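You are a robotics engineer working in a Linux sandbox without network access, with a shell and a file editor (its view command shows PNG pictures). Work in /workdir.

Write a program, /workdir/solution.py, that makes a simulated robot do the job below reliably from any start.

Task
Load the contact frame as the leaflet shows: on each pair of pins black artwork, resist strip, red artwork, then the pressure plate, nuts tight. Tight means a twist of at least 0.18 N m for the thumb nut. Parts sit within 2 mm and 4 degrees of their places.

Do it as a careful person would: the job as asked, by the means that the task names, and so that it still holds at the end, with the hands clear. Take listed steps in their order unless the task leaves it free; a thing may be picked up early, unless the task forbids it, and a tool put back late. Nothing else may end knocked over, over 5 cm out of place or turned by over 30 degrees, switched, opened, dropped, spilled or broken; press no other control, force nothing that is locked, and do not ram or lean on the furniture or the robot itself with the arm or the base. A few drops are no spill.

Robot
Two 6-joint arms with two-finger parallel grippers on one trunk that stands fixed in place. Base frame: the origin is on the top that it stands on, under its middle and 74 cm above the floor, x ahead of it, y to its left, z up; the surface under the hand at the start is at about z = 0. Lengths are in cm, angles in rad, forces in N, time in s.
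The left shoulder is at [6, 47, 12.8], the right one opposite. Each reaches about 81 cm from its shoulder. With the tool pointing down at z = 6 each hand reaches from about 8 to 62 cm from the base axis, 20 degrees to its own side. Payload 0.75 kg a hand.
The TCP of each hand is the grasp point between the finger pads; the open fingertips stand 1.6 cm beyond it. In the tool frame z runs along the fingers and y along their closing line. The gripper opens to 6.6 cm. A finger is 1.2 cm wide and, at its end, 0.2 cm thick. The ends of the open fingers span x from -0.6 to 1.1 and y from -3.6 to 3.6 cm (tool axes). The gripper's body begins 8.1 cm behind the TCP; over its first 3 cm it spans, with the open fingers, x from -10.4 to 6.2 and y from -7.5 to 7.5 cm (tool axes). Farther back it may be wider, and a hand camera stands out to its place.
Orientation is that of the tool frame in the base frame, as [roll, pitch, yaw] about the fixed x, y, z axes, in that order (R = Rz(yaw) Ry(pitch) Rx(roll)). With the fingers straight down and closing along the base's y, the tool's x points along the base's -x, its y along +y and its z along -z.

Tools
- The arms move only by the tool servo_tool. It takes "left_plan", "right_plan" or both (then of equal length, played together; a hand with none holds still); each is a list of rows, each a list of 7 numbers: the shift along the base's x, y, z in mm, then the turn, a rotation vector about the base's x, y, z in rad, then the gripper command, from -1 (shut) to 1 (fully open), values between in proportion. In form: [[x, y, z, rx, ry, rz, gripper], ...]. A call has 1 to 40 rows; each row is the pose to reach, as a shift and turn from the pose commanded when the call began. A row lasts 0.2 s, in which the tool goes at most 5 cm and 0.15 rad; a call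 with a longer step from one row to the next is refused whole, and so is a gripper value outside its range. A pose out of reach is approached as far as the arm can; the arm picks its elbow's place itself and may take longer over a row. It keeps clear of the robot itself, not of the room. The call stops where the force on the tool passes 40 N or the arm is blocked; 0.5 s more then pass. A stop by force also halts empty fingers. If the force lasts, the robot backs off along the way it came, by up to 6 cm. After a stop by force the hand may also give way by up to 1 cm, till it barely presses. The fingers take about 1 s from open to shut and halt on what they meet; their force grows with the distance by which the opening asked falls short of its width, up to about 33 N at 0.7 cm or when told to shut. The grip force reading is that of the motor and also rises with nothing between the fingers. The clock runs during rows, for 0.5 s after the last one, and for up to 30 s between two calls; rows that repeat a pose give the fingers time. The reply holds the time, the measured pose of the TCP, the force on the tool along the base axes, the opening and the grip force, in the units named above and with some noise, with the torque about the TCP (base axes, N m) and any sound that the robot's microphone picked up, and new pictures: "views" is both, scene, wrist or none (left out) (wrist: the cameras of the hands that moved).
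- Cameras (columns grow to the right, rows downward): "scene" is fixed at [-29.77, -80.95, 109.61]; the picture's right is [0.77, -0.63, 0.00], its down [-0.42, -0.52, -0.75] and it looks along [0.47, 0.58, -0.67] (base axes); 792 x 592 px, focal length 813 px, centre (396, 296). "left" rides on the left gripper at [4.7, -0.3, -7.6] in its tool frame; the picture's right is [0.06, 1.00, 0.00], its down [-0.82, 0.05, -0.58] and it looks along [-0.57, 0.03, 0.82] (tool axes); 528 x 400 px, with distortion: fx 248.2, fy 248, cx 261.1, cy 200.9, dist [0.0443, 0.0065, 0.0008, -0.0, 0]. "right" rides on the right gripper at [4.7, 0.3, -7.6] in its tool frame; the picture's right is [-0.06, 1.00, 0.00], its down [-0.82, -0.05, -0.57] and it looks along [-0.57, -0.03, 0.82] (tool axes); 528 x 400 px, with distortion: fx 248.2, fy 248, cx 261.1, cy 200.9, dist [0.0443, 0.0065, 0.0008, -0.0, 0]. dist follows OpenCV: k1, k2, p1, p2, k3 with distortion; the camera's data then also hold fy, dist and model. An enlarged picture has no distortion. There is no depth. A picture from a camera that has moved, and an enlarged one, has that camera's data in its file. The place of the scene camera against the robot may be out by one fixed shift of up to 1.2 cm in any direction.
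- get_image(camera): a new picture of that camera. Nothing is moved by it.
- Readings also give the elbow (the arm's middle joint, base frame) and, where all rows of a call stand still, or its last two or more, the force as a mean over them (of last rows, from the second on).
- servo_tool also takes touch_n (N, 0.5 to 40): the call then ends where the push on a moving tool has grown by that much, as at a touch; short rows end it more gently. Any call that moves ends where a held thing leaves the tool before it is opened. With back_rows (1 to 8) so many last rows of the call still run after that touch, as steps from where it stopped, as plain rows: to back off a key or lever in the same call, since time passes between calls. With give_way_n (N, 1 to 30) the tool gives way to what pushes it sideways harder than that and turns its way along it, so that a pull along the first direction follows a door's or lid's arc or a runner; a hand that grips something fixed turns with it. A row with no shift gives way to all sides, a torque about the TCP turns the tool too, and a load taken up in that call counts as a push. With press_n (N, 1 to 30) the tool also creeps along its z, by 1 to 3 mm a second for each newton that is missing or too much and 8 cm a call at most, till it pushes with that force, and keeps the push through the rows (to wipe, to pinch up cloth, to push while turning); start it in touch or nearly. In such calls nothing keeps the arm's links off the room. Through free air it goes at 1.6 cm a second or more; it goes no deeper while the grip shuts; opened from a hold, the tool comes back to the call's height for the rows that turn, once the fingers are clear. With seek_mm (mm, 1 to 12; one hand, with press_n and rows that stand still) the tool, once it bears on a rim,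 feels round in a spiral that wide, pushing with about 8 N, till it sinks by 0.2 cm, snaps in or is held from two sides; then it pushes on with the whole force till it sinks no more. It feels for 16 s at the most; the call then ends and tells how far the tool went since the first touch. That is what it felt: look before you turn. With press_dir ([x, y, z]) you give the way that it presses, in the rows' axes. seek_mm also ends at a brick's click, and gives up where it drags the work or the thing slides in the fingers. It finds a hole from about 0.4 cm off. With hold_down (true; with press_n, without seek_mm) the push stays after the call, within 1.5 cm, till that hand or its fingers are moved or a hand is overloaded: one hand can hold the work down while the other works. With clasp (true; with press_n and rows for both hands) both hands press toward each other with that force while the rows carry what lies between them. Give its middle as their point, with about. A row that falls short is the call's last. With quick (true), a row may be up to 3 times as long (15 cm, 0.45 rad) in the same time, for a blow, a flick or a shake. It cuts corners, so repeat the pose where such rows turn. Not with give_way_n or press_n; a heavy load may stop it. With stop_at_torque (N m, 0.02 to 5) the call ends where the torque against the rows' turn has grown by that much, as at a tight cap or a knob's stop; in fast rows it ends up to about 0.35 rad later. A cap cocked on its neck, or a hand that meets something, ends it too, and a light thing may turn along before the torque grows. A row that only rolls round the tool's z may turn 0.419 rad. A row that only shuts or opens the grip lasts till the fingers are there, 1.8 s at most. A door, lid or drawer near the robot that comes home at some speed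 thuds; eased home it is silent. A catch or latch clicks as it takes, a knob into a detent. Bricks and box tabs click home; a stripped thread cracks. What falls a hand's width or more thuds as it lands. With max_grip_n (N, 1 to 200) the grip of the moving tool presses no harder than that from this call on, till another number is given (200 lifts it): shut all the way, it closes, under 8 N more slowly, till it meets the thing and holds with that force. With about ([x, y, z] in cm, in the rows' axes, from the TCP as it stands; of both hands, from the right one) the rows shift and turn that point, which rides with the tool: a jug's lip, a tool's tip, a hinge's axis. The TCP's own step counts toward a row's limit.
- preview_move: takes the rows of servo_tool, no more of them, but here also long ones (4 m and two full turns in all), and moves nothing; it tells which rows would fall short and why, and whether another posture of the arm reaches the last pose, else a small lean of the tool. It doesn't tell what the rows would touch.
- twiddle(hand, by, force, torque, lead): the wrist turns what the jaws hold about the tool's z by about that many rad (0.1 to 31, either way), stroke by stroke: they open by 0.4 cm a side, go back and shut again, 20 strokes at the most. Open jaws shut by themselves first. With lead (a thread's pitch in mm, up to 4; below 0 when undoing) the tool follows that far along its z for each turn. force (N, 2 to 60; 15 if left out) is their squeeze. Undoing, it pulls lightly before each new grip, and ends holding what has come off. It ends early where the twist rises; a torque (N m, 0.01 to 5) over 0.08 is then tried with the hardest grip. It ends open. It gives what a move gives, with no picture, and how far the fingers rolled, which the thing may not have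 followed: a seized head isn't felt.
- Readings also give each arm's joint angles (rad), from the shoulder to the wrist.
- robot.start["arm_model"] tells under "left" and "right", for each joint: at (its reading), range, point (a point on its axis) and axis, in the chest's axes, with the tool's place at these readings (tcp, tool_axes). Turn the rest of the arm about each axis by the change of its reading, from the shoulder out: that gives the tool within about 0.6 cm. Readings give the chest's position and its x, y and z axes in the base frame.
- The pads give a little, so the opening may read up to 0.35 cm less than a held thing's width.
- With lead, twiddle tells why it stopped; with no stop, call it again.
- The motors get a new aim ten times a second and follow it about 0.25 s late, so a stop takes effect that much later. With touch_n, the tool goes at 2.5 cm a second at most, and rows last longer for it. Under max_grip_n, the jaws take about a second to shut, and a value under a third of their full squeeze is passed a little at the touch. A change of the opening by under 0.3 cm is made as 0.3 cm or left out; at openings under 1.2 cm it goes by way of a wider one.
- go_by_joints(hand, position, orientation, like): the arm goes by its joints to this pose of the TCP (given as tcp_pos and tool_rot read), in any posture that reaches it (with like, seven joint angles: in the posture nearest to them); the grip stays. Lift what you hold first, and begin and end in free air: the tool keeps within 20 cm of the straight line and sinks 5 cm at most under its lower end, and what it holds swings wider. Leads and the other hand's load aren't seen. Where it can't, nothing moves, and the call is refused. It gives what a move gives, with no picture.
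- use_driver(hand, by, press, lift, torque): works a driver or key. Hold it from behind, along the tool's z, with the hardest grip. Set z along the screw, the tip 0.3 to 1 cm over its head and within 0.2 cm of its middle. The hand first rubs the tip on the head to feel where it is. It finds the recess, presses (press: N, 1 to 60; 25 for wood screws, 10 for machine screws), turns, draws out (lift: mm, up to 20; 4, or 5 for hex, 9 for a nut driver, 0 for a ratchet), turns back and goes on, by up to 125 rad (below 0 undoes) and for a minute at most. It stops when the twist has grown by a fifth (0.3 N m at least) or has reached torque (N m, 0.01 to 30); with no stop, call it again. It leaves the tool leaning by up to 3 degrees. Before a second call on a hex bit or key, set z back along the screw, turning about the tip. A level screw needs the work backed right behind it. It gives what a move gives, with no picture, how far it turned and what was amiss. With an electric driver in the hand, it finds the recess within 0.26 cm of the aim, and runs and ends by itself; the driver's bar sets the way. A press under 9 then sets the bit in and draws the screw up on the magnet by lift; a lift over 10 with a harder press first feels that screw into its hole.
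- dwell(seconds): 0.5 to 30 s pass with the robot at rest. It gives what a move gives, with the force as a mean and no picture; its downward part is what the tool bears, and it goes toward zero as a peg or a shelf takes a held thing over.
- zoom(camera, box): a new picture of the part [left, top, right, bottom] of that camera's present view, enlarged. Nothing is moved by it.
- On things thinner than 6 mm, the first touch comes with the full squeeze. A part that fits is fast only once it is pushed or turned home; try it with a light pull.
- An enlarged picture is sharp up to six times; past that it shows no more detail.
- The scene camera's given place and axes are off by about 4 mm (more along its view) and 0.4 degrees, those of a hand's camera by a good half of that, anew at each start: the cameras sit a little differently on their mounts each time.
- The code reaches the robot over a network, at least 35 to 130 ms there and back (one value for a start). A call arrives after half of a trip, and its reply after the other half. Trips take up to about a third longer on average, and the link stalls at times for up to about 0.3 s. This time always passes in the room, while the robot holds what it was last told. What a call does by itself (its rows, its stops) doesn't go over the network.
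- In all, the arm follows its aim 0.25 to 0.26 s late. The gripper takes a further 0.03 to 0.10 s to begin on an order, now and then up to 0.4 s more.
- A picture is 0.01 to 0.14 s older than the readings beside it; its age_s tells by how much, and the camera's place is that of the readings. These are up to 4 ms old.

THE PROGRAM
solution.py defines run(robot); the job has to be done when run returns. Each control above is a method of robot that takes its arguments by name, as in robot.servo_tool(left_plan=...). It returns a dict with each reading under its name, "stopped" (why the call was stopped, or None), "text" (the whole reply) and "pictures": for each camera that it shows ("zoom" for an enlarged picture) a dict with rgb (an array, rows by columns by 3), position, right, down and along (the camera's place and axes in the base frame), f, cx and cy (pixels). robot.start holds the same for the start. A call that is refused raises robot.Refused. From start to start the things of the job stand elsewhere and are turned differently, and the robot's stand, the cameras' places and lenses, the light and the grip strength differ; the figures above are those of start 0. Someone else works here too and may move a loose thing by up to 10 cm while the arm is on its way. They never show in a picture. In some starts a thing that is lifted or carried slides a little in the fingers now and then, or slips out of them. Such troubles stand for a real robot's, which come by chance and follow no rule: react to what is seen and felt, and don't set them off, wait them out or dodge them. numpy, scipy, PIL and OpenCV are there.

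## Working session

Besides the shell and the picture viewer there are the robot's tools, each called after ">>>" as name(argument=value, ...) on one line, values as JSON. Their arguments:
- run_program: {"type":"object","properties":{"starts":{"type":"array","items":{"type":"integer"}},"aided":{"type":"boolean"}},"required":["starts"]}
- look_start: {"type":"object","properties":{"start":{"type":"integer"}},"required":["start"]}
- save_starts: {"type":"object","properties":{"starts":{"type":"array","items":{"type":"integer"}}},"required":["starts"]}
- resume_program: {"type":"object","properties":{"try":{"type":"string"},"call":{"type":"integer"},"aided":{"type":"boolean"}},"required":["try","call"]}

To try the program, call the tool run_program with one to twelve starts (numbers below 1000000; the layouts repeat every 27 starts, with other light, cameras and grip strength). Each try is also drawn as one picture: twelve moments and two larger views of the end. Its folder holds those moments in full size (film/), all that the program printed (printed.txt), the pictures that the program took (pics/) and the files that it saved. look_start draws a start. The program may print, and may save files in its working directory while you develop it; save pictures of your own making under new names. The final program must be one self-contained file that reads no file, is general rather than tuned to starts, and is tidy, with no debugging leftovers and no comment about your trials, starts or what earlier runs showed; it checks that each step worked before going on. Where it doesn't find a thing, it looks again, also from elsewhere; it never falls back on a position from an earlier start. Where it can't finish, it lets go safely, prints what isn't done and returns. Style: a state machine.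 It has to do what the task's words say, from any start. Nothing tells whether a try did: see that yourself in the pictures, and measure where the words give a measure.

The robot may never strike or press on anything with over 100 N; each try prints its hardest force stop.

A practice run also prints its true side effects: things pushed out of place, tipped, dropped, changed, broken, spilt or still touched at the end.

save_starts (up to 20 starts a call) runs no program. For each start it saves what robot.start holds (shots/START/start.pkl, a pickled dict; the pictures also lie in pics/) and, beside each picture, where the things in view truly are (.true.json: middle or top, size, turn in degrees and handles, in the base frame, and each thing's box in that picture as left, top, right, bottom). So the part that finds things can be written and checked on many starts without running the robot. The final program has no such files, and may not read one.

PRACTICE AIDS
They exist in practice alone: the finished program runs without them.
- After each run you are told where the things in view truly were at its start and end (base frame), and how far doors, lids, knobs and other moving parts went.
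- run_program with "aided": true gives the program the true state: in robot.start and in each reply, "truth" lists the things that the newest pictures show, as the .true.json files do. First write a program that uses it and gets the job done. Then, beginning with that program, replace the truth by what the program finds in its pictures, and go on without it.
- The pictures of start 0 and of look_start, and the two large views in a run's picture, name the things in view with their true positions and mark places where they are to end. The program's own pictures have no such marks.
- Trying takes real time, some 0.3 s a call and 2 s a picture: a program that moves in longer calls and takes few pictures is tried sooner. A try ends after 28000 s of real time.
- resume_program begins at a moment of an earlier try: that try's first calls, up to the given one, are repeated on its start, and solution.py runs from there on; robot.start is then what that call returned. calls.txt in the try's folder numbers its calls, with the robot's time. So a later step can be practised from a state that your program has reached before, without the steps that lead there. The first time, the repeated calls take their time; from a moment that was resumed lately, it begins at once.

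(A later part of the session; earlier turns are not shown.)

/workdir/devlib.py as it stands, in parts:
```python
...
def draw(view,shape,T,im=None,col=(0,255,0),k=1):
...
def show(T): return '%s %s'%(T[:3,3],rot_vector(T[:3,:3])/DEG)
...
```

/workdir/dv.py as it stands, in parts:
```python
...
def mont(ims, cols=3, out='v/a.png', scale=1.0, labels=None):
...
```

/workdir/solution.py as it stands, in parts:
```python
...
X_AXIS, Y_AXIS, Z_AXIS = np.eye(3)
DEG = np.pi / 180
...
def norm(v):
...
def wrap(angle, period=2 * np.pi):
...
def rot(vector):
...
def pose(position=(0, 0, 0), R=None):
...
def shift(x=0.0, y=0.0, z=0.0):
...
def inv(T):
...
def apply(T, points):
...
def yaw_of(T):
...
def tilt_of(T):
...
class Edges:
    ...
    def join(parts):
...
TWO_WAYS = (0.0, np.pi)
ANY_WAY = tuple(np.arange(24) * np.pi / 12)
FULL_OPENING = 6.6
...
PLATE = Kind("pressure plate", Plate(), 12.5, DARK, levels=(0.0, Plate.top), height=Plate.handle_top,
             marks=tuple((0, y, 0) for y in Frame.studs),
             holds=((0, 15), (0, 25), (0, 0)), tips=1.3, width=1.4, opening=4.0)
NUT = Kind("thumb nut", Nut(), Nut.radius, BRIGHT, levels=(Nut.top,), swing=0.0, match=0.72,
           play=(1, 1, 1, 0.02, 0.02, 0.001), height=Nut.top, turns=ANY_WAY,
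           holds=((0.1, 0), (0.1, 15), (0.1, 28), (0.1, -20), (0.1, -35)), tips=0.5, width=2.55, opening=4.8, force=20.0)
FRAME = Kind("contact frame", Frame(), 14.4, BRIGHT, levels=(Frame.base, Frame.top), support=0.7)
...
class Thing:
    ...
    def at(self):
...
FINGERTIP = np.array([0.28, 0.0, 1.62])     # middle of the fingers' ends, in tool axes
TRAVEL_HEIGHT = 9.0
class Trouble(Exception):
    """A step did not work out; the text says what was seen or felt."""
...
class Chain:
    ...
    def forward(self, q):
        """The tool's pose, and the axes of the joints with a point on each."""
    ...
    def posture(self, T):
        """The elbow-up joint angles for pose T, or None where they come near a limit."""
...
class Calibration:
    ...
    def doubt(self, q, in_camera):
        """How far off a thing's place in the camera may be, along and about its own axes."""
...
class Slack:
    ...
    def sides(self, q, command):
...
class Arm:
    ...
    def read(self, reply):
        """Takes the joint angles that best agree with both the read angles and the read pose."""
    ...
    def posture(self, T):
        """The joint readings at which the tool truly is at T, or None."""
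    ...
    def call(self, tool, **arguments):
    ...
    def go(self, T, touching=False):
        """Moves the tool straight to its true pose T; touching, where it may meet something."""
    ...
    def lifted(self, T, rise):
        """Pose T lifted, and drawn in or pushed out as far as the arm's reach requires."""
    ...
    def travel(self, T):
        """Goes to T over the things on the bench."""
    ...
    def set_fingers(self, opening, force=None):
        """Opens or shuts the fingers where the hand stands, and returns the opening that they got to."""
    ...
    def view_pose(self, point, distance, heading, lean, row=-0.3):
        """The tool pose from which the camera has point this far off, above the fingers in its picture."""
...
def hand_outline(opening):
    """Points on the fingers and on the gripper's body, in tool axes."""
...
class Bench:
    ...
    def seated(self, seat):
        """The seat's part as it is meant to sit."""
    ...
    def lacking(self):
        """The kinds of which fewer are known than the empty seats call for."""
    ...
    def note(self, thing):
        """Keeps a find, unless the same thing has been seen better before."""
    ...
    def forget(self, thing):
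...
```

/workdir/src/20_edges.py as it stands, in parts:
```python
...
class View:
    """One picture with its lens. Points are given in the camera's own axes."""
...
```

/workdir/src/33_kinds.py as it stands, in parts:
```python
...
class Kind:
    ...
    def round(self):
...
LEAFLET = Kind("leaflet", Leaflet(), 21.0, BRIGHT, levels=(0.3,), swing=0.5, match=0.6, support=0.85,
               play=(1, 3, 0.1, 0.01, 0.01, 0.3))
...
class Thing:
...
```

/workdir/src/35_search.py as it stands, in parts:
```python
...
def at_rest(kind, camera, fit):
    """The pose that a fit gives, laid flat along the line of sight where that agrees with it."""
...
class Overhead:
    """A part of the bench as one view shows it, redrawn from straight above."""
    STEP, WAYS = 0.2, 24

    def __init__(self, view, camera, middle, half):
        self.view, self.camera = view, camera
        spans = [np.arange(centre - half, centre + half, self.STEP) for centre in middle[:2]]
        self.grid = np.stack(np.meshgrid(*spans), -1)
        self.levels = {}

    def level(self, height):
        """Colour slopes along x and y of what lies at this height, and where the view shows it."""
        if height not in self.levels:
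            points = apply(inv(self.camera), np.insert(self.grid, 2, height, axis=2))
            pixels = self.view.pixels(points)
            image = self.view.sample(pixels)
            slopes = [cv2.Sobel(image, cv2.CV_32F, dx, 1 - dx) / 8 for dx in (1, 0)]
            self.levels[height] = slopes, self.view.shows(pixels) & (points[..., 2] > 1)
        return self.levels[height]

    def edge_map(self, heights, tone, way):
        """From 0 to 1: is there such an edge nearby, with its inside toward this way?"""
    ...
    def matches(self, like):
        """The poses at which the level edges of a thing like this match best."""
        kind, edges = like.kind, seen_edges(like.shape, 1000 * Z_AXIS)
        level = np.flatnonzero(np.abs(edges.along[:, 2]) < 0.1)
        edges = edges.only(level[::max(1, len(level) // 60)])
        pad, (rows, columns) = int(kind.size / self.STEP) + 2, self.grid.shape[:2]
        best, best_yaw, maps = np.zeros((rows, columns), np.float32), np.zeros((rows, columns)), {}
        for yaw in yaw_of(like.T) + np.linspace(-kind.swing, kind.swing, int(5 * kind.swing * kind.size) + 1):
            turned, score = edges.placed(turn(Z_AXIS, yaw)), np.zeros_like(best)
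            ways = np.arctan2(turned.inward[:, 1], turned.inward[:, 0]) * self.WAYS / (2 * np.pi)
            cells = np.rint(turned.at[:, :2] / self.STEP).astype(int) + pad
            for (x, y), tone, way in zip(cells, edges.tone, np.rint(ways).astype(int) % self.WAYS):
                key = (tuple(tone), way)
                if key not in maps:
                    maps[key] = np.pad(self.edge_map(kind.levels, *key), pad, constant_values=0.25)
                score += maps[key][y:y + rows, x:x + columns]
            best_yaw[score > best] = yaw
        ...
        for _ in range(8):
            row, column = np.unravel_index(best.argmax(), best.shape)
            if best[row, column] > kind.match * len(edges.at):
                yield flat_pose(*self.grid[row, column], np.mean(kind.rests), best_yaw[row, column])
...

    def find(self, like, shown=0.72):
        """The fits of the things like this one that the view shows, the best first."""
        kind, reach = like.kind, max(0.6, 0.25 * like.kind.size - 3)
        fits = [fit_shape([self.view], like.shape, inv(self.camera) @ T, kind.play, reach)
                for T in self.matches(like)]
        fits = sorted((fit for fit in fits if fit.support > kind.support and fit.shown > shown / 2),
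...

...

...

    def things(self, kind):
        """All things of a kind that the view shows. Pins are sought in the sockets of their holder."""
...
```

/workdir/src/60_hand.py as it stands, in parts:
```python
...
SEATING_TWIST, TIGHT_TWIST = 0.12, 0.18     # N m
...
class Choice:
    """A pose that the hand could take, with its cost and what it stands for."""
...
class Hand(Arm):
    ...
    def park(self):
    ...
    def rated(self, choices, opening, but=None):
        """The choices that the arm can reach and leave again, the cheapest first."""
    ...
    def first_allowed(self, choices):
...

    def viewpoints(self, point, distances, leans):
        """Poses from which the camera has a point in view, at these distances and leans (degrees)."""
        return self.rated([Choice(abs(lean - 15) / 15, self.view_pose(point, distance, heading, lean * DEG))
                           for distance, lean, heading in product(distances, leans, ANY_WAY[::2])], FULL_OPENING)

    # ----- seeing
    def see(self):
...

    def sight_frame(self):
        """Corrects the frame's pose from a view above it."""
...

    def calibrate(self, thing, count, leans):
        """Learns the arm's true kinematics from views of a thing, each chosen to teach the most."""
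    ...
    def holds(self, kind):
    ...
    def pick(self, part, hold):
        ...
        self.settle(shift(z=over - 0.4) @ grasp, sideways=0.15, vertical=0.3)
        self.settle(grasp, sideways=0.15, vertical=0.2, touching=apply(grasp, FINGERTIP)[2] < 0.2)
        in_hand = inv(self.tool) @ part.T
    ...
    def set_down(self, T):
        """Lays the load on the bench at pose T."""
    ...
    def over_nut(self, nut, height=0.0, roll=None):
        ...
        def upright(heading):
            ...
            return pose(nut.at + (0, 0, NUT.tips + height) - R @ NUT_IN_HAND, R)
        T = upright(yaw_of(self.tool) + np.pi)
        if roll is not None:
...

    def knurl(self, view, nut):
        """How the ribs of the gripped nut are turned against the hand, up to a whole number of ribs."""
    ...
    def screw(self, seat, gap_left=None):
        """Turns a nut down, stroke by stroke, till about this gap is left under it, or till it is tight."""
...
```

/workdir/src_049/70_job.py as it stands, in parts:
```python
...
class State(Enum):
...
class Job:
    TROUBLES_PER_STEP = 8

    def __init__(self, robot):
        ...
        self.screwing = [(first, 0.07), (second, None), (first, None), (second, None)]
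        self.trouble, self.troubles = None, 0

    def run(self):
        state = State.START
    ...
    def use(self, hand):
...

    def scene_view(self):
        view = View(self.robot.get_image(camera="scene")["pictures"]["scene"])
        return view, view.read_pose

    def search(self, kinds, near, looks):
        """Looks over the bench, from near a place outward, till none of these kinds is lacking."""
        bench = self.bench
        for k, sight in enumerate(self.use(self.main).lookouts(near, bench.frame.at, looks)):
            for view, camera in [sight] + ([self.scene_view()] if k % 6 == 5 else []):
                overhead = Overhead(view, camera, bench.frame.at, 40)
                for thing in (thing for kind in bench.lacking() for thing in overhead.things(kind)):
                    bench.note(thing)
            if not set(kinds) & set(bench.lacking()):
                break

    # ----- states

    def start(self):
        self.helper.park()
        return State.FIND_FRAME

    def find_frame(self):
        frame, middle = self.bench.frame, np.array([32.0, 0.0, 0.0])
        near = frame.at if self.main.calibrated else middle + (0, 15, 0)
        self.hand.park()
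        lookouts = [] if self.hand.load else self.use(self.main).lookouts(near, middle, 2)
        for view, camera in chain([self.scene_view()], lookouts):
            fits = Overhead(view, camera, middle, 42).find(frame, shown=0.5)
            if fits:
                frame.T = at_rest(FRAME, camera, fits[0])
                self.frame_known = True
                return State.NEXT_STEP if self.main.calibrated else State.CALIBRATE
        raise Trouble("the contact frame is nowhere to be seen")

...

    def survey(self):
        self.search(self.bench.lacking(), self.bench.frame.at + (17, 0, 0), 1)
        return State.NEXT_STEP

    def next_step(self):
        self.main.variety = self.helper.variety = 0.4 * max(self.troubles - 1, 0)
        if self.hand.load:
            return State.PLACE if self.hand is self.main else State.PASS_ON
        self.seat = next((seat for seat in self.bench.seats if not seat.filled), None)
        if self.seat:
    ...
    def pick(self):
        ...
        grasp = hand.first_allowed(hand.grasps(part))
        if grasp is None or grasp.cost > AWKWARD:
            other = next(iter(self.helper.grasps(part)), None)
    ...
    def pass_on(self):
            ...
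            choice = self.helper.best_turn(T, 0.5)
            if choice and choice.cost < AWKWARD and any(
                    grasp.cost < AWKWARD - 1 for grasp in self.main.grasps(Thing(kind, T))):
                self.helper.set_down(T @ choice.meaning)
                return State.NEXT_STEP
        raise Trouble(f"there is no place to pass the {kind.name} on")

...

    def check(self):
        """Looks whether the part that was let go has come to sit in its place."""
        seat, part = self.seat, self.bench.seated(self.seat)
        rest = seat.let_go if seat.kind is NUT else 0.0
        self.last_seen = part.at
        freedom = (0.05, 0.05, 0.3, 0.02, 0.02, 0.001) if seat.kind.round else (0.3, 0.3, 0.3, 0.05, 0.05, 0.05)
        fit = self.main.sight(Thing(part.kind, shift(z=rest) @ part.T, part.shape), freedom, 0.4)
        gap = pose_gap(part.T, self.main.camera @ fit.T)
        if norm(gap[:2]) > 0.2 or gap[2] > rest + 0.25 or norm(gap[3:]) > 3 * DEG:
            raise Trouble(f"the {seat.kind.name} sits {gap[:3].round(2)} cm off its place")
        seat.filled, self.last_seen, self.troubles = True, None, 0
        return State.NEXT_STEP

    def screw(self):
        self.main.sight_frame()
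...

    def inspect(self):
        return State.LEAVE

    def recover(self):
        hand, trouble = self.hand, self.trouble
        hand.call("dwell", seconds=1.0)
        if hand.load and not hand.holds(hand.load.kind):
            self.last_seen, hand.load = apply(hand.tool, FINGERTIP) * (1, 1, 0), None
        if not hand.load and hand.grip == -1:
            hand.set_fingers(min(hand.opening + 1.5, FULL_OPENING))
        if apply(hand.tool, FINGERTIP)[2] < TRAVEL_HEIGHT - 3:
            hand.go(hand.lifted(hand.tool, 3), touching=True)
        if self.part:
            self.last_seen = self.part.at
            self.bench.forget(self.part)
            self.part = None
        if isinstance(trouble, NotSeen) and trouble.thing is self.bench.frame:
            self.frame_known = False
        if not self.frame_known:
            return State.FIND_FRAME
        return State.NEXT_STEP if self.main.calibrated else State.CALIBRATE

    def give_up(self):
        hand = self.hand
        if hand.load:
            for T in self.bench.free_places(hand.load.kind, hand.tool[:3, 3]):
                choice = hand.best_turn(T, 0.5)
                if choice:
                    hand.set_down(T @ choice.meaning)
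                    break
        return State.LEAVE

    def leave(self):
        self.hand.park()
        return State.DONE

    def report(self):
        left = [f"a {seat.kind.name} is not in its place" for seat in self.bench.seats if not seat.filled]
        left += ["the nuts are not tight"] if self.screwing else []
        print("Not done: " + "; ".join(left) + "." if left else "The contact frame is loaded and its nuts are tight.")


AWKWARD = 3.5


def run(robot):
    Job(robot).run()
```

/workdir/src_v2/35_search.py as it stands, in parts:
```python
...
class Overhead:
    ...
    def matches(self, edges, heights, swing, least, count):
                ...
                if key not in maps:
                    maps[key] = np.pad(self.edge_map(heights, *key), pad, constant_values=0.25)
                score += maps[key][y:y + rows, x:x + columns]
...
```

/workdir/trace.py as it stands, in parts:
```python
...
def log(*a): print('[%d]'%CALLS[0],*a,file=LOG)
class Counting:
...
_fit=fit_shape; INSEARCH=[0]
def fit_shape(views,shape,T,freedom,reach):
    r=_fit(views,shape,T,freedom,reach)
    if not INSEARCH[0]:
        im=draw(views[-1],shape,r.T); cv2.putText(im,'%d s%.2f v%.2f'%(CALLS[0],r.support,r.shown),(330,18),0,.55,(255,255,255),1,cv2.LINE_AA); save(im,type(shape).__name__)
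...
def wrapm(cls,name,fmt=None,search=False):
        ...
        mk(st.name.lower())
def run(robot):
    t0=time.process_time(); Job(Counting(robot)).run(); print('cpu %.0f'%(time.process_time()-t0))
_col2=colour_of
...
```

>>> run_program(starts=[9,14,22,5], aided=true)

```text
start 9: the program ran to its end; ended at 120 s after 70 calls; force stops 0; side effects: none; picture: runs/051_start9/film.png
truly, at the start (base frame, cm): register pin middle [25.0, 50.9, 2.1], turned 77.0 degrees; register pin middle [24.1, 47.0, 2.1], turned 77.0 degrees; register pin middle [23.2, 43.1, 2.1], turned 77.0 degrees; register pin middle [22.3, 39.2, 2.1], turned 77.0 degrees; bottom artwork middle [34.3, 44.6, 1.6], turned 5.0 degrees; resist strip middle [50.3, 45.9, 1.5], turned 5.0 degrees; top artwork middle [42.3, 45.2, 1.6], turned 5.0 degrees; bottom artwork middle [45.5, -7.5, 1.6], turned -10.0 degrees; resist strip middle [37.7, -6.1, 1.5], turned -10.0 degrees; top artwork middle [53.4, -8.9, 1.6], turned -10.0 degrees; pressure plate middle [47.8, 19.6, 1.7], turned -90.0 degrees; thumb nut middle [13.8, 15.2, 0.8], turned 44.0 degrees; thumb nut middle [24.5, -0.1, 0.8], turned -151.0 degrees; leaflet middle [59.9, -51.0, 13.3], turned -90.0 degrees; spacer sleeve middle [42.5, -33.0, 1.6], turned 90.0 degrees; spacer sleeve middle [36.5, -33.0, 1.6], turned 90.0 degrees
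truly, at the end (base frame, cm): register pin middle [25.0, 50.9, 2.1], turned 77.0 degrees; register pin middle [24.1, 47.0, 2.1], turned 77.0 degrees; register pin middle [23.2, 43.1, 2.1], turned 77.0 degrees; register pin middle [22.3, 39.2, 2.1], turned 77.0 degrees; bottom artwork middle [34.3, 44.6, 1.6], turned 5.0 degrees; resist strip middle [50.3, 45.9, 1.5], turned 5.0 degrees; top artwork middle [42.3, 45.2, 1.6], turned 5.0 degrees; bottom artwork middle [45.5, -7.5, 1.6], turned -10.0 degrees; resist strip middle [37.7, -6.1, 1.5], turned -10.0 degrees; top artwork middle [53.4, -8.9, 1.6], turned -10.0 degrees; pressure plate middle [47.8, 19.6, 1.7], turned -90.0 degrees; thumb nut middle [13.8, 15.2, 0.8], turned 44.0 degrees; thumb nut middle [24.5, -0.1, 0.8], turned -151.0 degrees; register pin holder middle [23.6, 45.0, 0.7], turned -103.0 degrees; artwork rest middle [42.3, 45.2, 0.7], turned -85.0 degrees; spacer sleeve middle [30.5, -33.0, 1.6], turned 90.0 degrees

start 14: the program ran to its end; ended at 84 s after 57 calls; force stops 0; side effects: none; picture: runs/051_start14/film.png
truly, at the start (base frame, cm): register pin middle [19.3, 42.5, 2.1], turned 61.0 degrees; register pin middle [17.4, 39.0, 2.1], turned 61.0 degrees; register pin middle [15.4, 35.5, 2.1], turned 61.0 degrees; register pin middle [13.5, 32.0, 2.1], turned 61.0 degrees; bottom artwork middle [31.8, 40.9, 1.6], turned 3.0 degrees; resist strip middle [47.8, 41.9, 1.5], turned 3.0 degrees; top artwork middle [39.8, 41.4, 1.6], turned 3.0 degrees; bottom artwork middle [36.3, -3.6, 1.6], turned 3.0 degrees; resist strip middle [28.3, -4.1, 1.5], turned 3.0 degrees; top artwork middle [44.3, -3.2, 1.6], turned 3.0 degrees; pressure plate middle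 [46.2, 19.6, 1.7], turned -89.0 degrees; thumb nut middle [6.5, 10.9, 0.8], turned 31.0 degrees; thumb nut middle [25.4, -14.4, 0.8], turned 97.0 degrees; artwork rest middle [36.3, -3.6, 0.7], turned -87.0 degrees; contact frame base middle [31.0, 19.0, 2.7], turned -90.0 degrees; thick washer middle [30.5, -22.0, 1.8], turned 90.0 degrees
truly, at the end (base frame, cm): register pin middle [19.3, 42.5, 2.1], turned 61.0 degrees; register pin middle [17.4, 39.0, 2.1], turned 61.0 degrees; register pin middle [15.4, 35.5, 2.1], turned 61.0 degrees; register pin middle [13.5, 32.0, 2.1], turned 61.0 degrees; bottom artwork middle [31.8, 40.9, 1.6], turned 3.0 degrees; resist strip middle [47.8, 41.9, 1.5], turned 3.0 degrees; top artwork middle [39.8, 41.4, 1.6], turned 3.0 degrees; bottom artwork middle [36.3, -3.6, 1.6], turned 3.0 degrees; resist strip middle [28.3, -4.1, 1.5], turned 3.0 degrees; top artwork middle [44.3, -3.2, 1.6], turned 3.0 degrees; pressure plate middle [46.2, 19.6, 1.7], turned -89.0 degrees; thumb nut middle [6.5, 10.9, 0.8], turned 31.0 degrees; thumb nut middle [25.4, -14.4, 0.8], turned 97.0 degrees; artwork rest middle [39.8, 41.4, 0.7], turned -87.0 degrees; spacer sleeve middle [30.5, -33.0, 1.6], turned 90.0 degrees; spacer sleeve middle [36.5, -33.0, 1.6], turned 90.0 degrees

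start 22: the program ran to its end; ended at 85 s after 55 calls; force stops 0; side effects: none; picture: runs/051_start22/film.png
truly, at the start (base frame, cm): register pin middle [17.9, 41.0, 2.1], turned 70.0 degrees; register pin middle [16.6, 37.2, 2.1], turned 70.0 degrees; register pin middle [15.2, 33.5, 2.1], turned 70.0 degrees; register pin middle [13.8, 29.7, 2.1], turned 70.0 degrees; bottom artwork middle [32.8, 41.6, 1.6], turned 13.0 degrees; resist strip middle [48.4, 45.1, 1.5], turned 13.0 degrees; top artwork middle [40.6, 43.4, 1.6], turned 13.0 degrees; bottom artwork middle [47.9, -6.1, 1.6], turned 16.0 degrees; resist strip middle [40.3, -8.3, 1.5], turned 16.0 degrees; top artwork middle [55.6, -3.9, 1.6], turned 16.0 degrees; pressure plate middle [47.3, 22.0, 1.7], turned -85.0 degrees; thumb nut middle [21.7, -11.6, 0.8], turned 108.0 degrees; thumb nut middle [16.5, 23.8, 0.8], turned 128.0 degrees; leaflet middle [59.9, -51.0, 13.3], turned -90.0 degrees; spacer sleeve middle [42.5, -33.0, 1.6], turned 90.0 degrees; spacer sleeve middle [36.5, -33.0, 1.6], turned 90.0 degrees
truly, at the end (base frame, cm): register pin middle [17.9, 41.0, 2.1], turned 70.0 degrees; register pin middle [16.6, 37.2, 2.1], turned 70.0 degrees; register pin middle [15.2, 33.5, 2.1], turned 70.0 degrees; register pin middle [13.8, 29.7, 2.1], turned 70.0 degrees; bottom artwork middle [32.8, 41.6, 1.6], turned 13.0 degrees; resist strip middle [48.4, 45.1, 1.5], turned 13.0 degrees; top artwork middle [40.6, 43.4, 1.6], turned 13.0 degrees; bottom artwork middle [47.9, -6.1, 1.6], turned 16.0 degrees; resist strip middle [40.3, -8.3, 1.5], turned 16.0 degrees; top artwork middle [55.6, -3.9, 1.6], turned 16.0 degrees; pressure plate middle [47.3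, 22.0, 1.7], turned -85.0 degrees; thumb nut middle [21.7, -11.6, 0.8], turned 108.0 degrees; thumb nut middle [16.5, 23.8, 0.8], turned 128.0 degrees; artwork rest middle [40.6, 43.4, 0.7], turned -77.0 degrees; spacer sleeve middle [30.5, -33.0, 1.6], turned 90.0 degrees; spacer sleeve middle [36.5, -33.0, 1.6], turned 90.0 degrees

start 5: the program ran to its end; ended at 77 s after 56 calls; force stops 0; side effects: none; picture: runs/051_start5/film.png
truly, at the start (base frame, cm): bottom artwork middle [40.6, 40.2, 1.6], turned -3.0 degrees; resist strip middle [56.6, 39.4, 1.5], turned -3.0 degrees; top artwork middle [48.6, 39.8, 1.6], turned -3.0 degrees; bottom artwork middle [35.4, -4.0, 1.6], turned -13.0 degrees; resist strip middle [27.6, -2.3, 1.5], turned -13.0 degrees; top artwork middle [43.2, -5.8, 1.6], turned -13.0 degrees; pressure plate middle [46.1, 17.1, 1.7], turned -85.0 degrees; thumb nut middle [19.1, -8.7, 0.8], turned -65.0 degrees; thumb nut middle [18.5, 17.3, 0.8], turned -60.0 degrees; artwork rest middle [35.4, -4.0, 0.7], turned -103.0 degrees; contact frame base middle [31.0, 19.0, 2.7], turned -90.0 degrees; thick washer middle [30.5, -22.0, 1.8], turned 90.0 degrees; thick washer middle [24.5, -22.0, 1.8], turned 90.0 degrees; star nut middle [36.5, -22.0, 1.5], turned -90.0 degrees; star nut middle [42.5, -22.0, 1.5], turned -90.0 degrees; bellows cup middle [30.5, -27.5, 2.0], turned -90.0 degrees
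truly, at the end (base frame, cm): bottom artwork middle [40.6, 40.2, 1.6], turned -3.0 degrees; resist strip middle [56.6, 39.4, 1.5], turned -3.0 degrees; top artwork middle [48.6, 39.8, 1.6], turned -3.0 degrees; bottom artwork middle [35.4, -4.0, 1.6], turned -13.0 degrees; resist strip middle [27.6, -2.3, 1.5], turned -13.0 degrees; top artwork middle [43.2, -5.8, 1.6], turned -13.0 degrees; pressure plate middle [46.1, 17.1, 1.7], turned -85.0 degrees; thumb nut middle [19.1, -8.7, 0.8], turned -65.0 degrees; thumb nut middle [18.5, 17.3, 0.8], turned -60.0 degrees; spacer sleeve middle [30.5, -33.0, 1.6], turned 90.0 degrees; spacer sleeve middle [36.5, -33.0, 1.6], turned 90.0 degrees; spacer sleeve middle [24.5, -33.0, 1.6], turned 90.0 degrees; spacer sleeve middle [42.5, -33.0, 1.6], turned 90.0 degrees; artwork rest middle [48.6, 39.8, 0.7], turned -93.0 degrees; bellows cup middle [30.5, -27.5, 2.0], turned -90.0 degrees; bellows cup middle [36.5, -27.5, 2.0], turned -90.0 degrees
```

```bash
cd /workdir && cat > t_leaf.py <<'P'
from lib import *
ims=[]
for s in (9,14,22,5):
    print(s, len([l for l in open(f'runs/051_start{s}/log.txt') if 'preview' in l]),'refused previews')
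    fT,out=pickle.load(open(f'runs/051_start{s}/views.pkl','rb'))
    for c,head,cost,d,cam in out:
        v=View.__new__(View); v.__dict__=d
        o=Overhead(v,cam,fT[:3,3],40); fits=o.find(Thing(LEAFLET,np.eye(4)))
        print('  ',c,'%.0f cost %.1f'%(head,cost),[(show(at_rest(LEAFLET,cam,f)),round(f.support,2),round(f.shown,2),round(f.spread,2)) for f in fits])
        im=v.rgb[:,:,::-1].copy()
        for f in fits: im=draw(v,LEAFLET.shape,f.T)
        ims.append(cv2.resize(im,(352,266)))
mont(ims,4)
P
python3 t_leaf.py
```

```text
9 0 refused previews
   63 -180 cost 2.1 [('[56.75 22.12  0.  ] [ 0.   0.  -2.4]', np.float64(0.99), np.float64(0.98), 0.11)]
   68 120 cost 2.3 []
   69 999 cost 0.0 []
14 0 refused previews
   55 999 cost 0.0 [('[53.69 18.52  0.  ] [0.   0.   0.46]', np.float64(0.96), np.float64(1.0), 0.03)]
22 0 refused previews
   54 999 cost 0.0 [('[54.87 24.41  0.  ] [0.   0.   0.25]', np.float64(1.0), np.float64(1.0), 0.04)]
5 0 refused previews
   55 999 cost 0.0 [('[53.    8.74  0.  ] [ 0.    0.   -1.02]', np.float64(1.0), np.float64(1.0), 0.04)]
```

View /workdir/v/a.png

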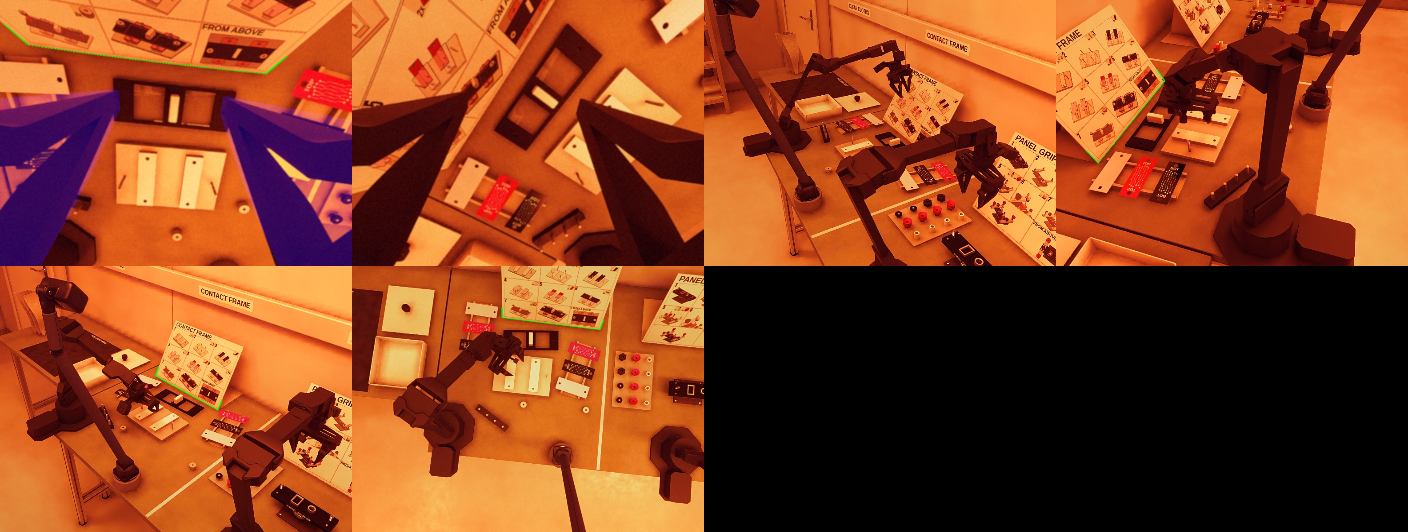

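```bash
cd /workdir && cat > ed.py <<'P'
def sub(f,a,b,n=1):
    s=open('/workdir/src/'+f).read(); assert s.count(a)==n,(f,a,s.count(a)); open('/workdir/src/'+f,'w').write(s.replace(a,b))
def between(f,a,b,new):
    """replace from the start of a up to (not including) b"""
    s=open('/workdir/src/'+f).read(); assert s.count(a)==1,(f,a,s.count(a)); i=s.index(a); j=s.index(b,i+1) if b else len(s)
    open('/workdir/src/'+f,'w').write(s[:i]+new+s[j:])
P
python3 - <<'P'
from ed import *
# --- askew search
sub('35_search.py','''    """A part of the bench as one view shows it, redrawn from straight above."""
    STEP, WAYS = 0.2, 24

    def __init__(self, view, camera, middle, half):
        self.view, self.camera = view, camera
''','''    """A part of the bench as one view shows it, redrawn from straight above.

    With askew, parts are also sought that have fallen onto other things.
    """
    STEP, WAYS = 0.2, 24
    RISE = 2.6
    TUMBLES = [shift(z=z) @ pose(R=rot(np.array(tilt) * DEG)) for z in (0.0, RISE / 2, RISE)
               for tilt in ((0, 0, 0), (20, 0, 0), (-20, 0, 0), (0, 14, 0), (0, -14, 0))]

    def __init__(self, view, camera, middle, half, askew=False):
        self.view, self.camera, self.askew = view, camera, askew
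''')
sub('35_search.py','''        pad, (rows, columns) = ''','''        heights, match = kind.levels, kind.match
        if self.askew and kind.holds:
            heights, match = heights + (heights[-1] + self.RISE,), 0.8 * match
        pad, (rows, columns) = ''')
sub('35_search.py','self.edge_map(kind.levels, *key)','self.edge_map(heights, *key)')
sub('35_search.py','> kind.match * len','> match * len')
sub('35_search.py','''        fits = [fit_shape([self.view], like.shape, inv(self.camera) @ T, kind.play, reach)
''','''        starts = self.TUMBLES if self.askew and kind.holds else []
        starts = starts[::5] if kind.round else starts
        fits = [best_fit([self.view], like.shape, inv(self.camera) @ T, kind.play, reach, starts)
''')
sub('35_search.py','''    def things(self, kind):''','''    def things(self, kind):''')
# --- hand
between('60_hand.py','    def sight_frame(self):','    def calibrate(self','''    def views_of(self, point, distance, leans, count):
        """Goes to so many views of a point, each from another side, and yields them."""
        choices = self.viewpoints(point, (distance,), leans)
        for _ in range(count):
            choice = self.first_allowed(choices)
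            if choice is None:
                return
            choices = [other for other in choices if abs(wrap(yaw_of(other.T) - yaw_of(choice.T))) > 1.3]
            self.grip = self.grip if self.load else 1.0
            self.travel(choice.T)
            yield self.see()

    def lookouts(self, near, area, looks):
        """Goes to high views, first so many of a place and then of the area round it, and yields them."""
        grid = [area + (x, y, 0) for x, y in product((-17, 0, 17), (-24, 0, 24))]
        grid = sorted((point for point in grid if norm(point - near) > 5), key=lambda point: norm(point - near))
        for point, count in [(near, looks)] + [(point, 1) for point in grid] + [(point, 3) for point in grid]:
            for view in self.views_of(point, 32, (15, 30, -5, -25), count):
                yield view, self.camera

    def sight_frame(self):
        """Corrects the frame's pose from a view above it."""
        frame = self.bench.frame
        view = next(self.views_of(frame.at + 3 * Z_AXIS, 22, (15, 0), 1), None)
        frame.T = at_rest(FRAME, self.camera, self.sight(frame, (0.7, 0.7, 0.1, 0.005, 0.005, 0.04), 0.7, view))

    def sees_seated(self, seat, rest, view):
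        """Whether a view shows the seat's part in its place, or no more than rest above it."""
        part, kind = self.bench.seated(seat), seat.kind
        freedom = (0.05, 0.05, 0.3, 0.02, 0.02, 0.001) if kind.round else (0.3, 0.3, 0.3, 0.02, 0.03, 0.05)
        try:
            found = self.camera @ self.sight(Thing(kind, shift(z=rest) @ part.T, part.shape), freedom, 0.4, view).T
        except NotSeen:
            return False
        gaps = apply(found, kind.marks) - apply(part.T, kind.marks)
        if kind.turns is TWO_WAYS and norm(gaps[0]) > kind.size:
            return False
        return np.abs(gaps[:, :2]).max() < 0.25 and gaps[:, 2].max() < rest + 0.35 and tilt_of(found) < 6 * DEG

''')
sub('60_hand.py','''        if kind.turns is TWO_WAYS and norm(gaps[0]) > kind.size:
            return False
''','')
sub('60_hand.py','''    def viewpoints(self, point, distances, leans):
        """Poses from which the camera has a point in view, at these distances and leans (degrees)."""
        return self.rated([Choice(abs(lean - 15) / 15, self.view_pose(point, distance, heading, lean * DEG))
                           for distance, lean, heading in product(distances, leans, ANY_WAY[::2])], FULL_OPENING)
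''','''    def viewpoints(self, point, distances, leans, headings=ANY_WAY[::2]):
        """Poses from which the camera has a point in view, at these distances and leans (degrees)."""
        return self.rated([Choice(abs(lean - 15) / 15, self.view_pose(point, distance, heading, lean * DEG))
                           for distance, lean, heading in product(distances, leans, headings)], FULL_OPENING)
''')
sub('60_hand.py','''    def views_of(self, point, distance, leans, count):
        """Goes to so many views of a point, each from another side, and yields them."""
        choices = self.viewpoints(point, (distance,), leans)
''','''    def views_of(self, point, distance, leans, count=1, headings=ANY_WAY[::2]):
        """Goes to so many views of a point, each from another side, and yields them."""
        choices = self.viewpoints(point, (distance,), leans, headings)
''')
sub('60_hand.py','''22, (15, 0), 1), None)''','''22, (15, 0)), None)''')
between('60_hand.py','        T = upright(yaw_of(self.tool) + np.pi)','    def knurl','''        if roll is None:
            return upright(yaw_of(self.tool) + np.pi)
        q = self.posture(upright(0.0))
        if q is None:
            raise Trouble(f"the thumb nut at {nut.at.round(1)} cannot be reached from above")
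        return upright((roll - q[5]) * self.chain.forward(q)[1][5, 2])

''')
sub('60_hand.py','''touching=apply(grasp, FINGERTIP)[2] < 0.2)''','''touching=apply(grasp, hand_outline(kind.opening)[0])[:, 2].min() < 0.2)''')
# --- job
between('70_job.py','    def scene_view(self):','    # ----- states','''    def scene_view(self):
        view = View(self.robot.get_image(camera="scene")["pictures"]["scene"])
        return view, view.read_pose

    def take_stock(self, view, camera, doubt=0.0):
        """Notes whatever a view shows of the things that are lacking."""
        bench = self.bench
        overhead = Overhead(view, camera, bench.frame.at, 40, askew=self.troubles > 0)
        for thing in [thing for kind in bench.lacking() for thing in overhead.things(kind)]:
            thing.spread += doubt
            bench.note(thing)

    def search(self, kinds, near, looks):
        """Looks over the bench, from near a place outward, till none of these kinds is lacking."""
        for k, sight in enumerate(self.use(self.main).lookouts(near, self.bench.frame.at, looks)):
            self.take_stock(*sight)
            if k % 6 == 5:
                self.take_stock(*self.scene_view(), doubt=1.0)
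            if not set(kinds) & set(self.bench.lacking()):
                break

''')
sub('70_job.py','''        lookouts = [] if self.hand.load else self.use(self.main).lookouts(near, middle, 2)
        for view, camera in chain([self.scene_view()], lookouts):
            fits = Overhead(view, camera, middle, 42).find(frame, shown=0.5)
            if fits:
                frame.T = at_rest(FRAME, camera, fits[0])
                self.frame_known = True
                return State.NEXT_STEP if self.main.calibrated else State.CALIBRATE
''','''        views = self.use(self.main).lookouts(near, middle, 3)
        for view, camera in views if self.main.calibrated else chain([self.scene_view()], views):
            fits = Overhead(view, camera, middle, 42).find(frame, shown=0.3 if self.hand.load else 0.5)
            if fits:
                frame.T = at_rest(FRAME, camera, fits[0])
                self.frame_known = True
                return State.NEXT_STEP if self.main.calibrated else State.CALIBRATE
''')
sub('70_job.py','''        near = frame.at if self.main.calibrated else middle + (0, 15, 0)
        self.hand.park()
''','''        near = frame.at if self.main.calibrated else middle + (0, 15, 0)
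''')
sub('70_job.py','''        self.helper.park()
        return State.FIND_FRAME''','''        self.helper.park()
        self.main.park()
        return State.FIND_FRAME''')
between('70_job.py','    def survey(self):','    def next_step','''    def survey(self):
        """Looks for everything once, beginning with the far side, where the leaflet stands in the hand's way."""
        middle = self.bench.frame.at
        for view in self.main.views_of(middle + (20, 0, 0), 32, (15, 30), headings=[np.pi]):
            self.take_stock(view, self.main.camera)
        self.search(self.bench.lacking(), middle, 1)
        return State.NEXT_STEP

''')
between('70_job.py','    def check(self):','    def screw(self):','''    def check(self):
        """Looks whether the part has come to sit in its place; in doubt, also from other sides."""
        seat, hand = self.seat, self.main
        place = self.bench.seated(seat).at
        rest = seat.let_go if seat.kind is NUT else 0.0
        views = chain([hand.see()], hand.views_of(place + Z_AXIS, 17, (15, 0), 2))
        if not any(hand.sees_seated(seat, rest, view) for view in views):
            self.last_seen = place if self.last_seen is None else self.last_seen
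            raise Trouble(f"the {seat.kind.name} is not in its place")
        seat.filled, self.last_seen, self.troubles = True, None, 0
        return State.NEXT_STEP

''')
between('70_job.py','    def inspect(self):','    def give_up(self):','''    def inspect(self):
        """A last look at the plate and at both nuts on it."""
        hand = self.main
        hand.sight_frame()
        for seat in self.bench.seats[-3:]:
            views = hand.views_of(self.bench.seated(seat).at, 22 if seat.kind is PLATE else 17, (15, 0), 3)
            if not any(hand.sees_seated(seat, 0.0, view) for view in views):
                self.faults.append(f"the {seat.kind.name} is not seen seated at the end")
        return State.LEAVE

    def recover(self):
        """Gets the hand clear, and drops every belief that the trouble has put in doubt."""
        hand, trouble, at_seat = self.hand, self.trouble, False
        hand.call("dwell", seconds=1.0)
        if hand.load and not hand.holds(hand.load.kind):
            self.last_seen, hand.load = (hand.tool @ hand.load.T)[:3, 3] * (1, 1, 0), None
            at_seat = hand is self.main and norm((self.bench.seated(self.seat).at - self.last_seen)[:2]) < 2
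        if not hand.load and hand.grip == -1:
            hand.set_fingers(min(hand.opening + 1.5, FULL_OPENING))
        if apply(hand.tool, FINGERTIP)[2] < TRAVEL_HEIGHT - 3:
            hand.go(hand.lifted(hand.tool, 3), touching=True)
        if self.part:
            self.last_seen = self.part.at * (1, 1, 0)
            self.bench.forget(self.part)
            self.part = None
        if isinstance(trouble, NotSeen) and trouble.thing is self.bench.frame:
            self.frame_known = False
        if not self.frame_known:
            return State.FIND_FRAME
        if not self.main.calibrated:
            return State.CALIBRATE
        return State.CHECK if at_seat else State.NEXT_STEP

''')
sub('70_job.py','''                self.helper.set_down(T @ choice.meaning)
''','''                self.helper.set_down(T @ choice.meaning)
                self.troubles += 1
''')
between('70_job.py','    def report(self):','AWKWARD = 3.5','''    def report(self):
        seats = self.bench.seats
        left = [f"a {seat.kind.name} is not in its place" for seat in seats if not seat.filled]
        left += [f"a thumb nut was felt to hold only {seat.twist:.2f} N m"
                 for seat in seats[-2:] if seat.filled and seat.twist < TIGHT_TWIST]
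        left = list(dict.fromkeys(left + self.faults))
        print("Not done: " + "; ".join(left) + "." if left else "The contact frame is loaded and its nuts are tight.")


''')
sub('70_job.py','''AWKWARD = 3.5


''','')
sub('70_job.py','''    TROUBLES_PER_STEP = 8
''','''    TROUBLES_PER_STEP = 10
    AWKWARD = 3.5   # the cost above which a grasp is left to the other hand
''')
s=open('src/70_job.py').read().replace('> AWKWARD','> self.AWKWARD').replace('< AWKWARD','< self.AWKWARD'); open('src/70_job.py','w').write(s)
sub('70_job.py','''        self.trouble, self.troubles = None, 0
''','''        self.trouble, self.troubles = None, 0
        self.faults = []
''')
sub('70_job.py','''            if fits:
                frame.T''','''            if fits:
                frame.T''')
P
python3 - <<'P'
s=open('/workdir/trace.py').read()
s=s.replace("""def fit_shape(views,shape,T,freedom,reach):
    r=_fit(views,shape,T,freedom,reach)
    if not INSEARCH[0]:""","""_best=best_fit
def best_fit(views,shape,T,freedom,reach,starts):
    r=_best(views,shape,T,freedom,reach,starts)
    if not INSEARCH[0]:""")
s=s.replace("def run(robot):","wrapm(Hand,'sees_seated',lambda s,a,r:'' if r else 'NO')\ndef run(robot):")
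s=s.replace("t0=time.process_time(); Job(Counting(robot)).run(); print('cpu %.0f'%(time.process_time()-t0))","t0=time.process_time(); j=Job(Counting(robot)); j.run(); print('cpu %.0f'%(time.process_time()-t0),[round(s.twist,2) for s in j.bench.seats[-2:]])")
open('/workdir/trace.py','w').write(s)
P
sed -n '/def pick(self):/,/def place/p' src/70_job.py; ./mk.sh devlib.py trace.py; python3 -m pyflakes solution.py 2>/dev/null | head
```

```text
    def pick(self):
        """The main hand takes the part; where that is awkward or impossible, the helper does."""
        part, hand = self.part, self.use(self.main)
        grasp = hand.first_allowed(hand.grasps(part))
        if grasp is None or grasp.cost > self.AWKWARD:
            other = next(iter(self.helper.grasps(part)), None)
            if other and (grasp is None or other.cost + 1 < grasp.cost):
                hand = self.use(self.helper)
                if not hand.calibrated:
                    hand.calibrate(part, 7, leans=(-8, 10, 28))
                grasp = hand.first_allowed(hand.grasps(part))
        if grasp is None:
            raise Trouble(f"the {part.kind.name} at {part.at.round(1)} cannot be reached")
        self.use(hand).pick(part, grasp.meaning)
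        self.part = None
        return State.NEXT_STEP

    def pass_on(self):
        """The helper lays its load where the main hand can take it with ease."""
        kind = self.helper.load.kind
        for T in self.bench.free_places(kind, self.helper.tool[:3, 3]):
            choice = self.helper.best_turn(T, 0.5)
            if choice and choice.cost < self.AWKWARD and any(
                    grasp.cost < self.AWKWARD - 1 for grasp in self.main.grasps(Thing(kind, T))):
                self.helper.set_down(T @ choice.meaning)
                self.troubles += 1
                return State.NEXT_STEP
        raise Trouble(f"there is no place to pass the {kind.name} on")

    def place(self):
1953 solution.py
```

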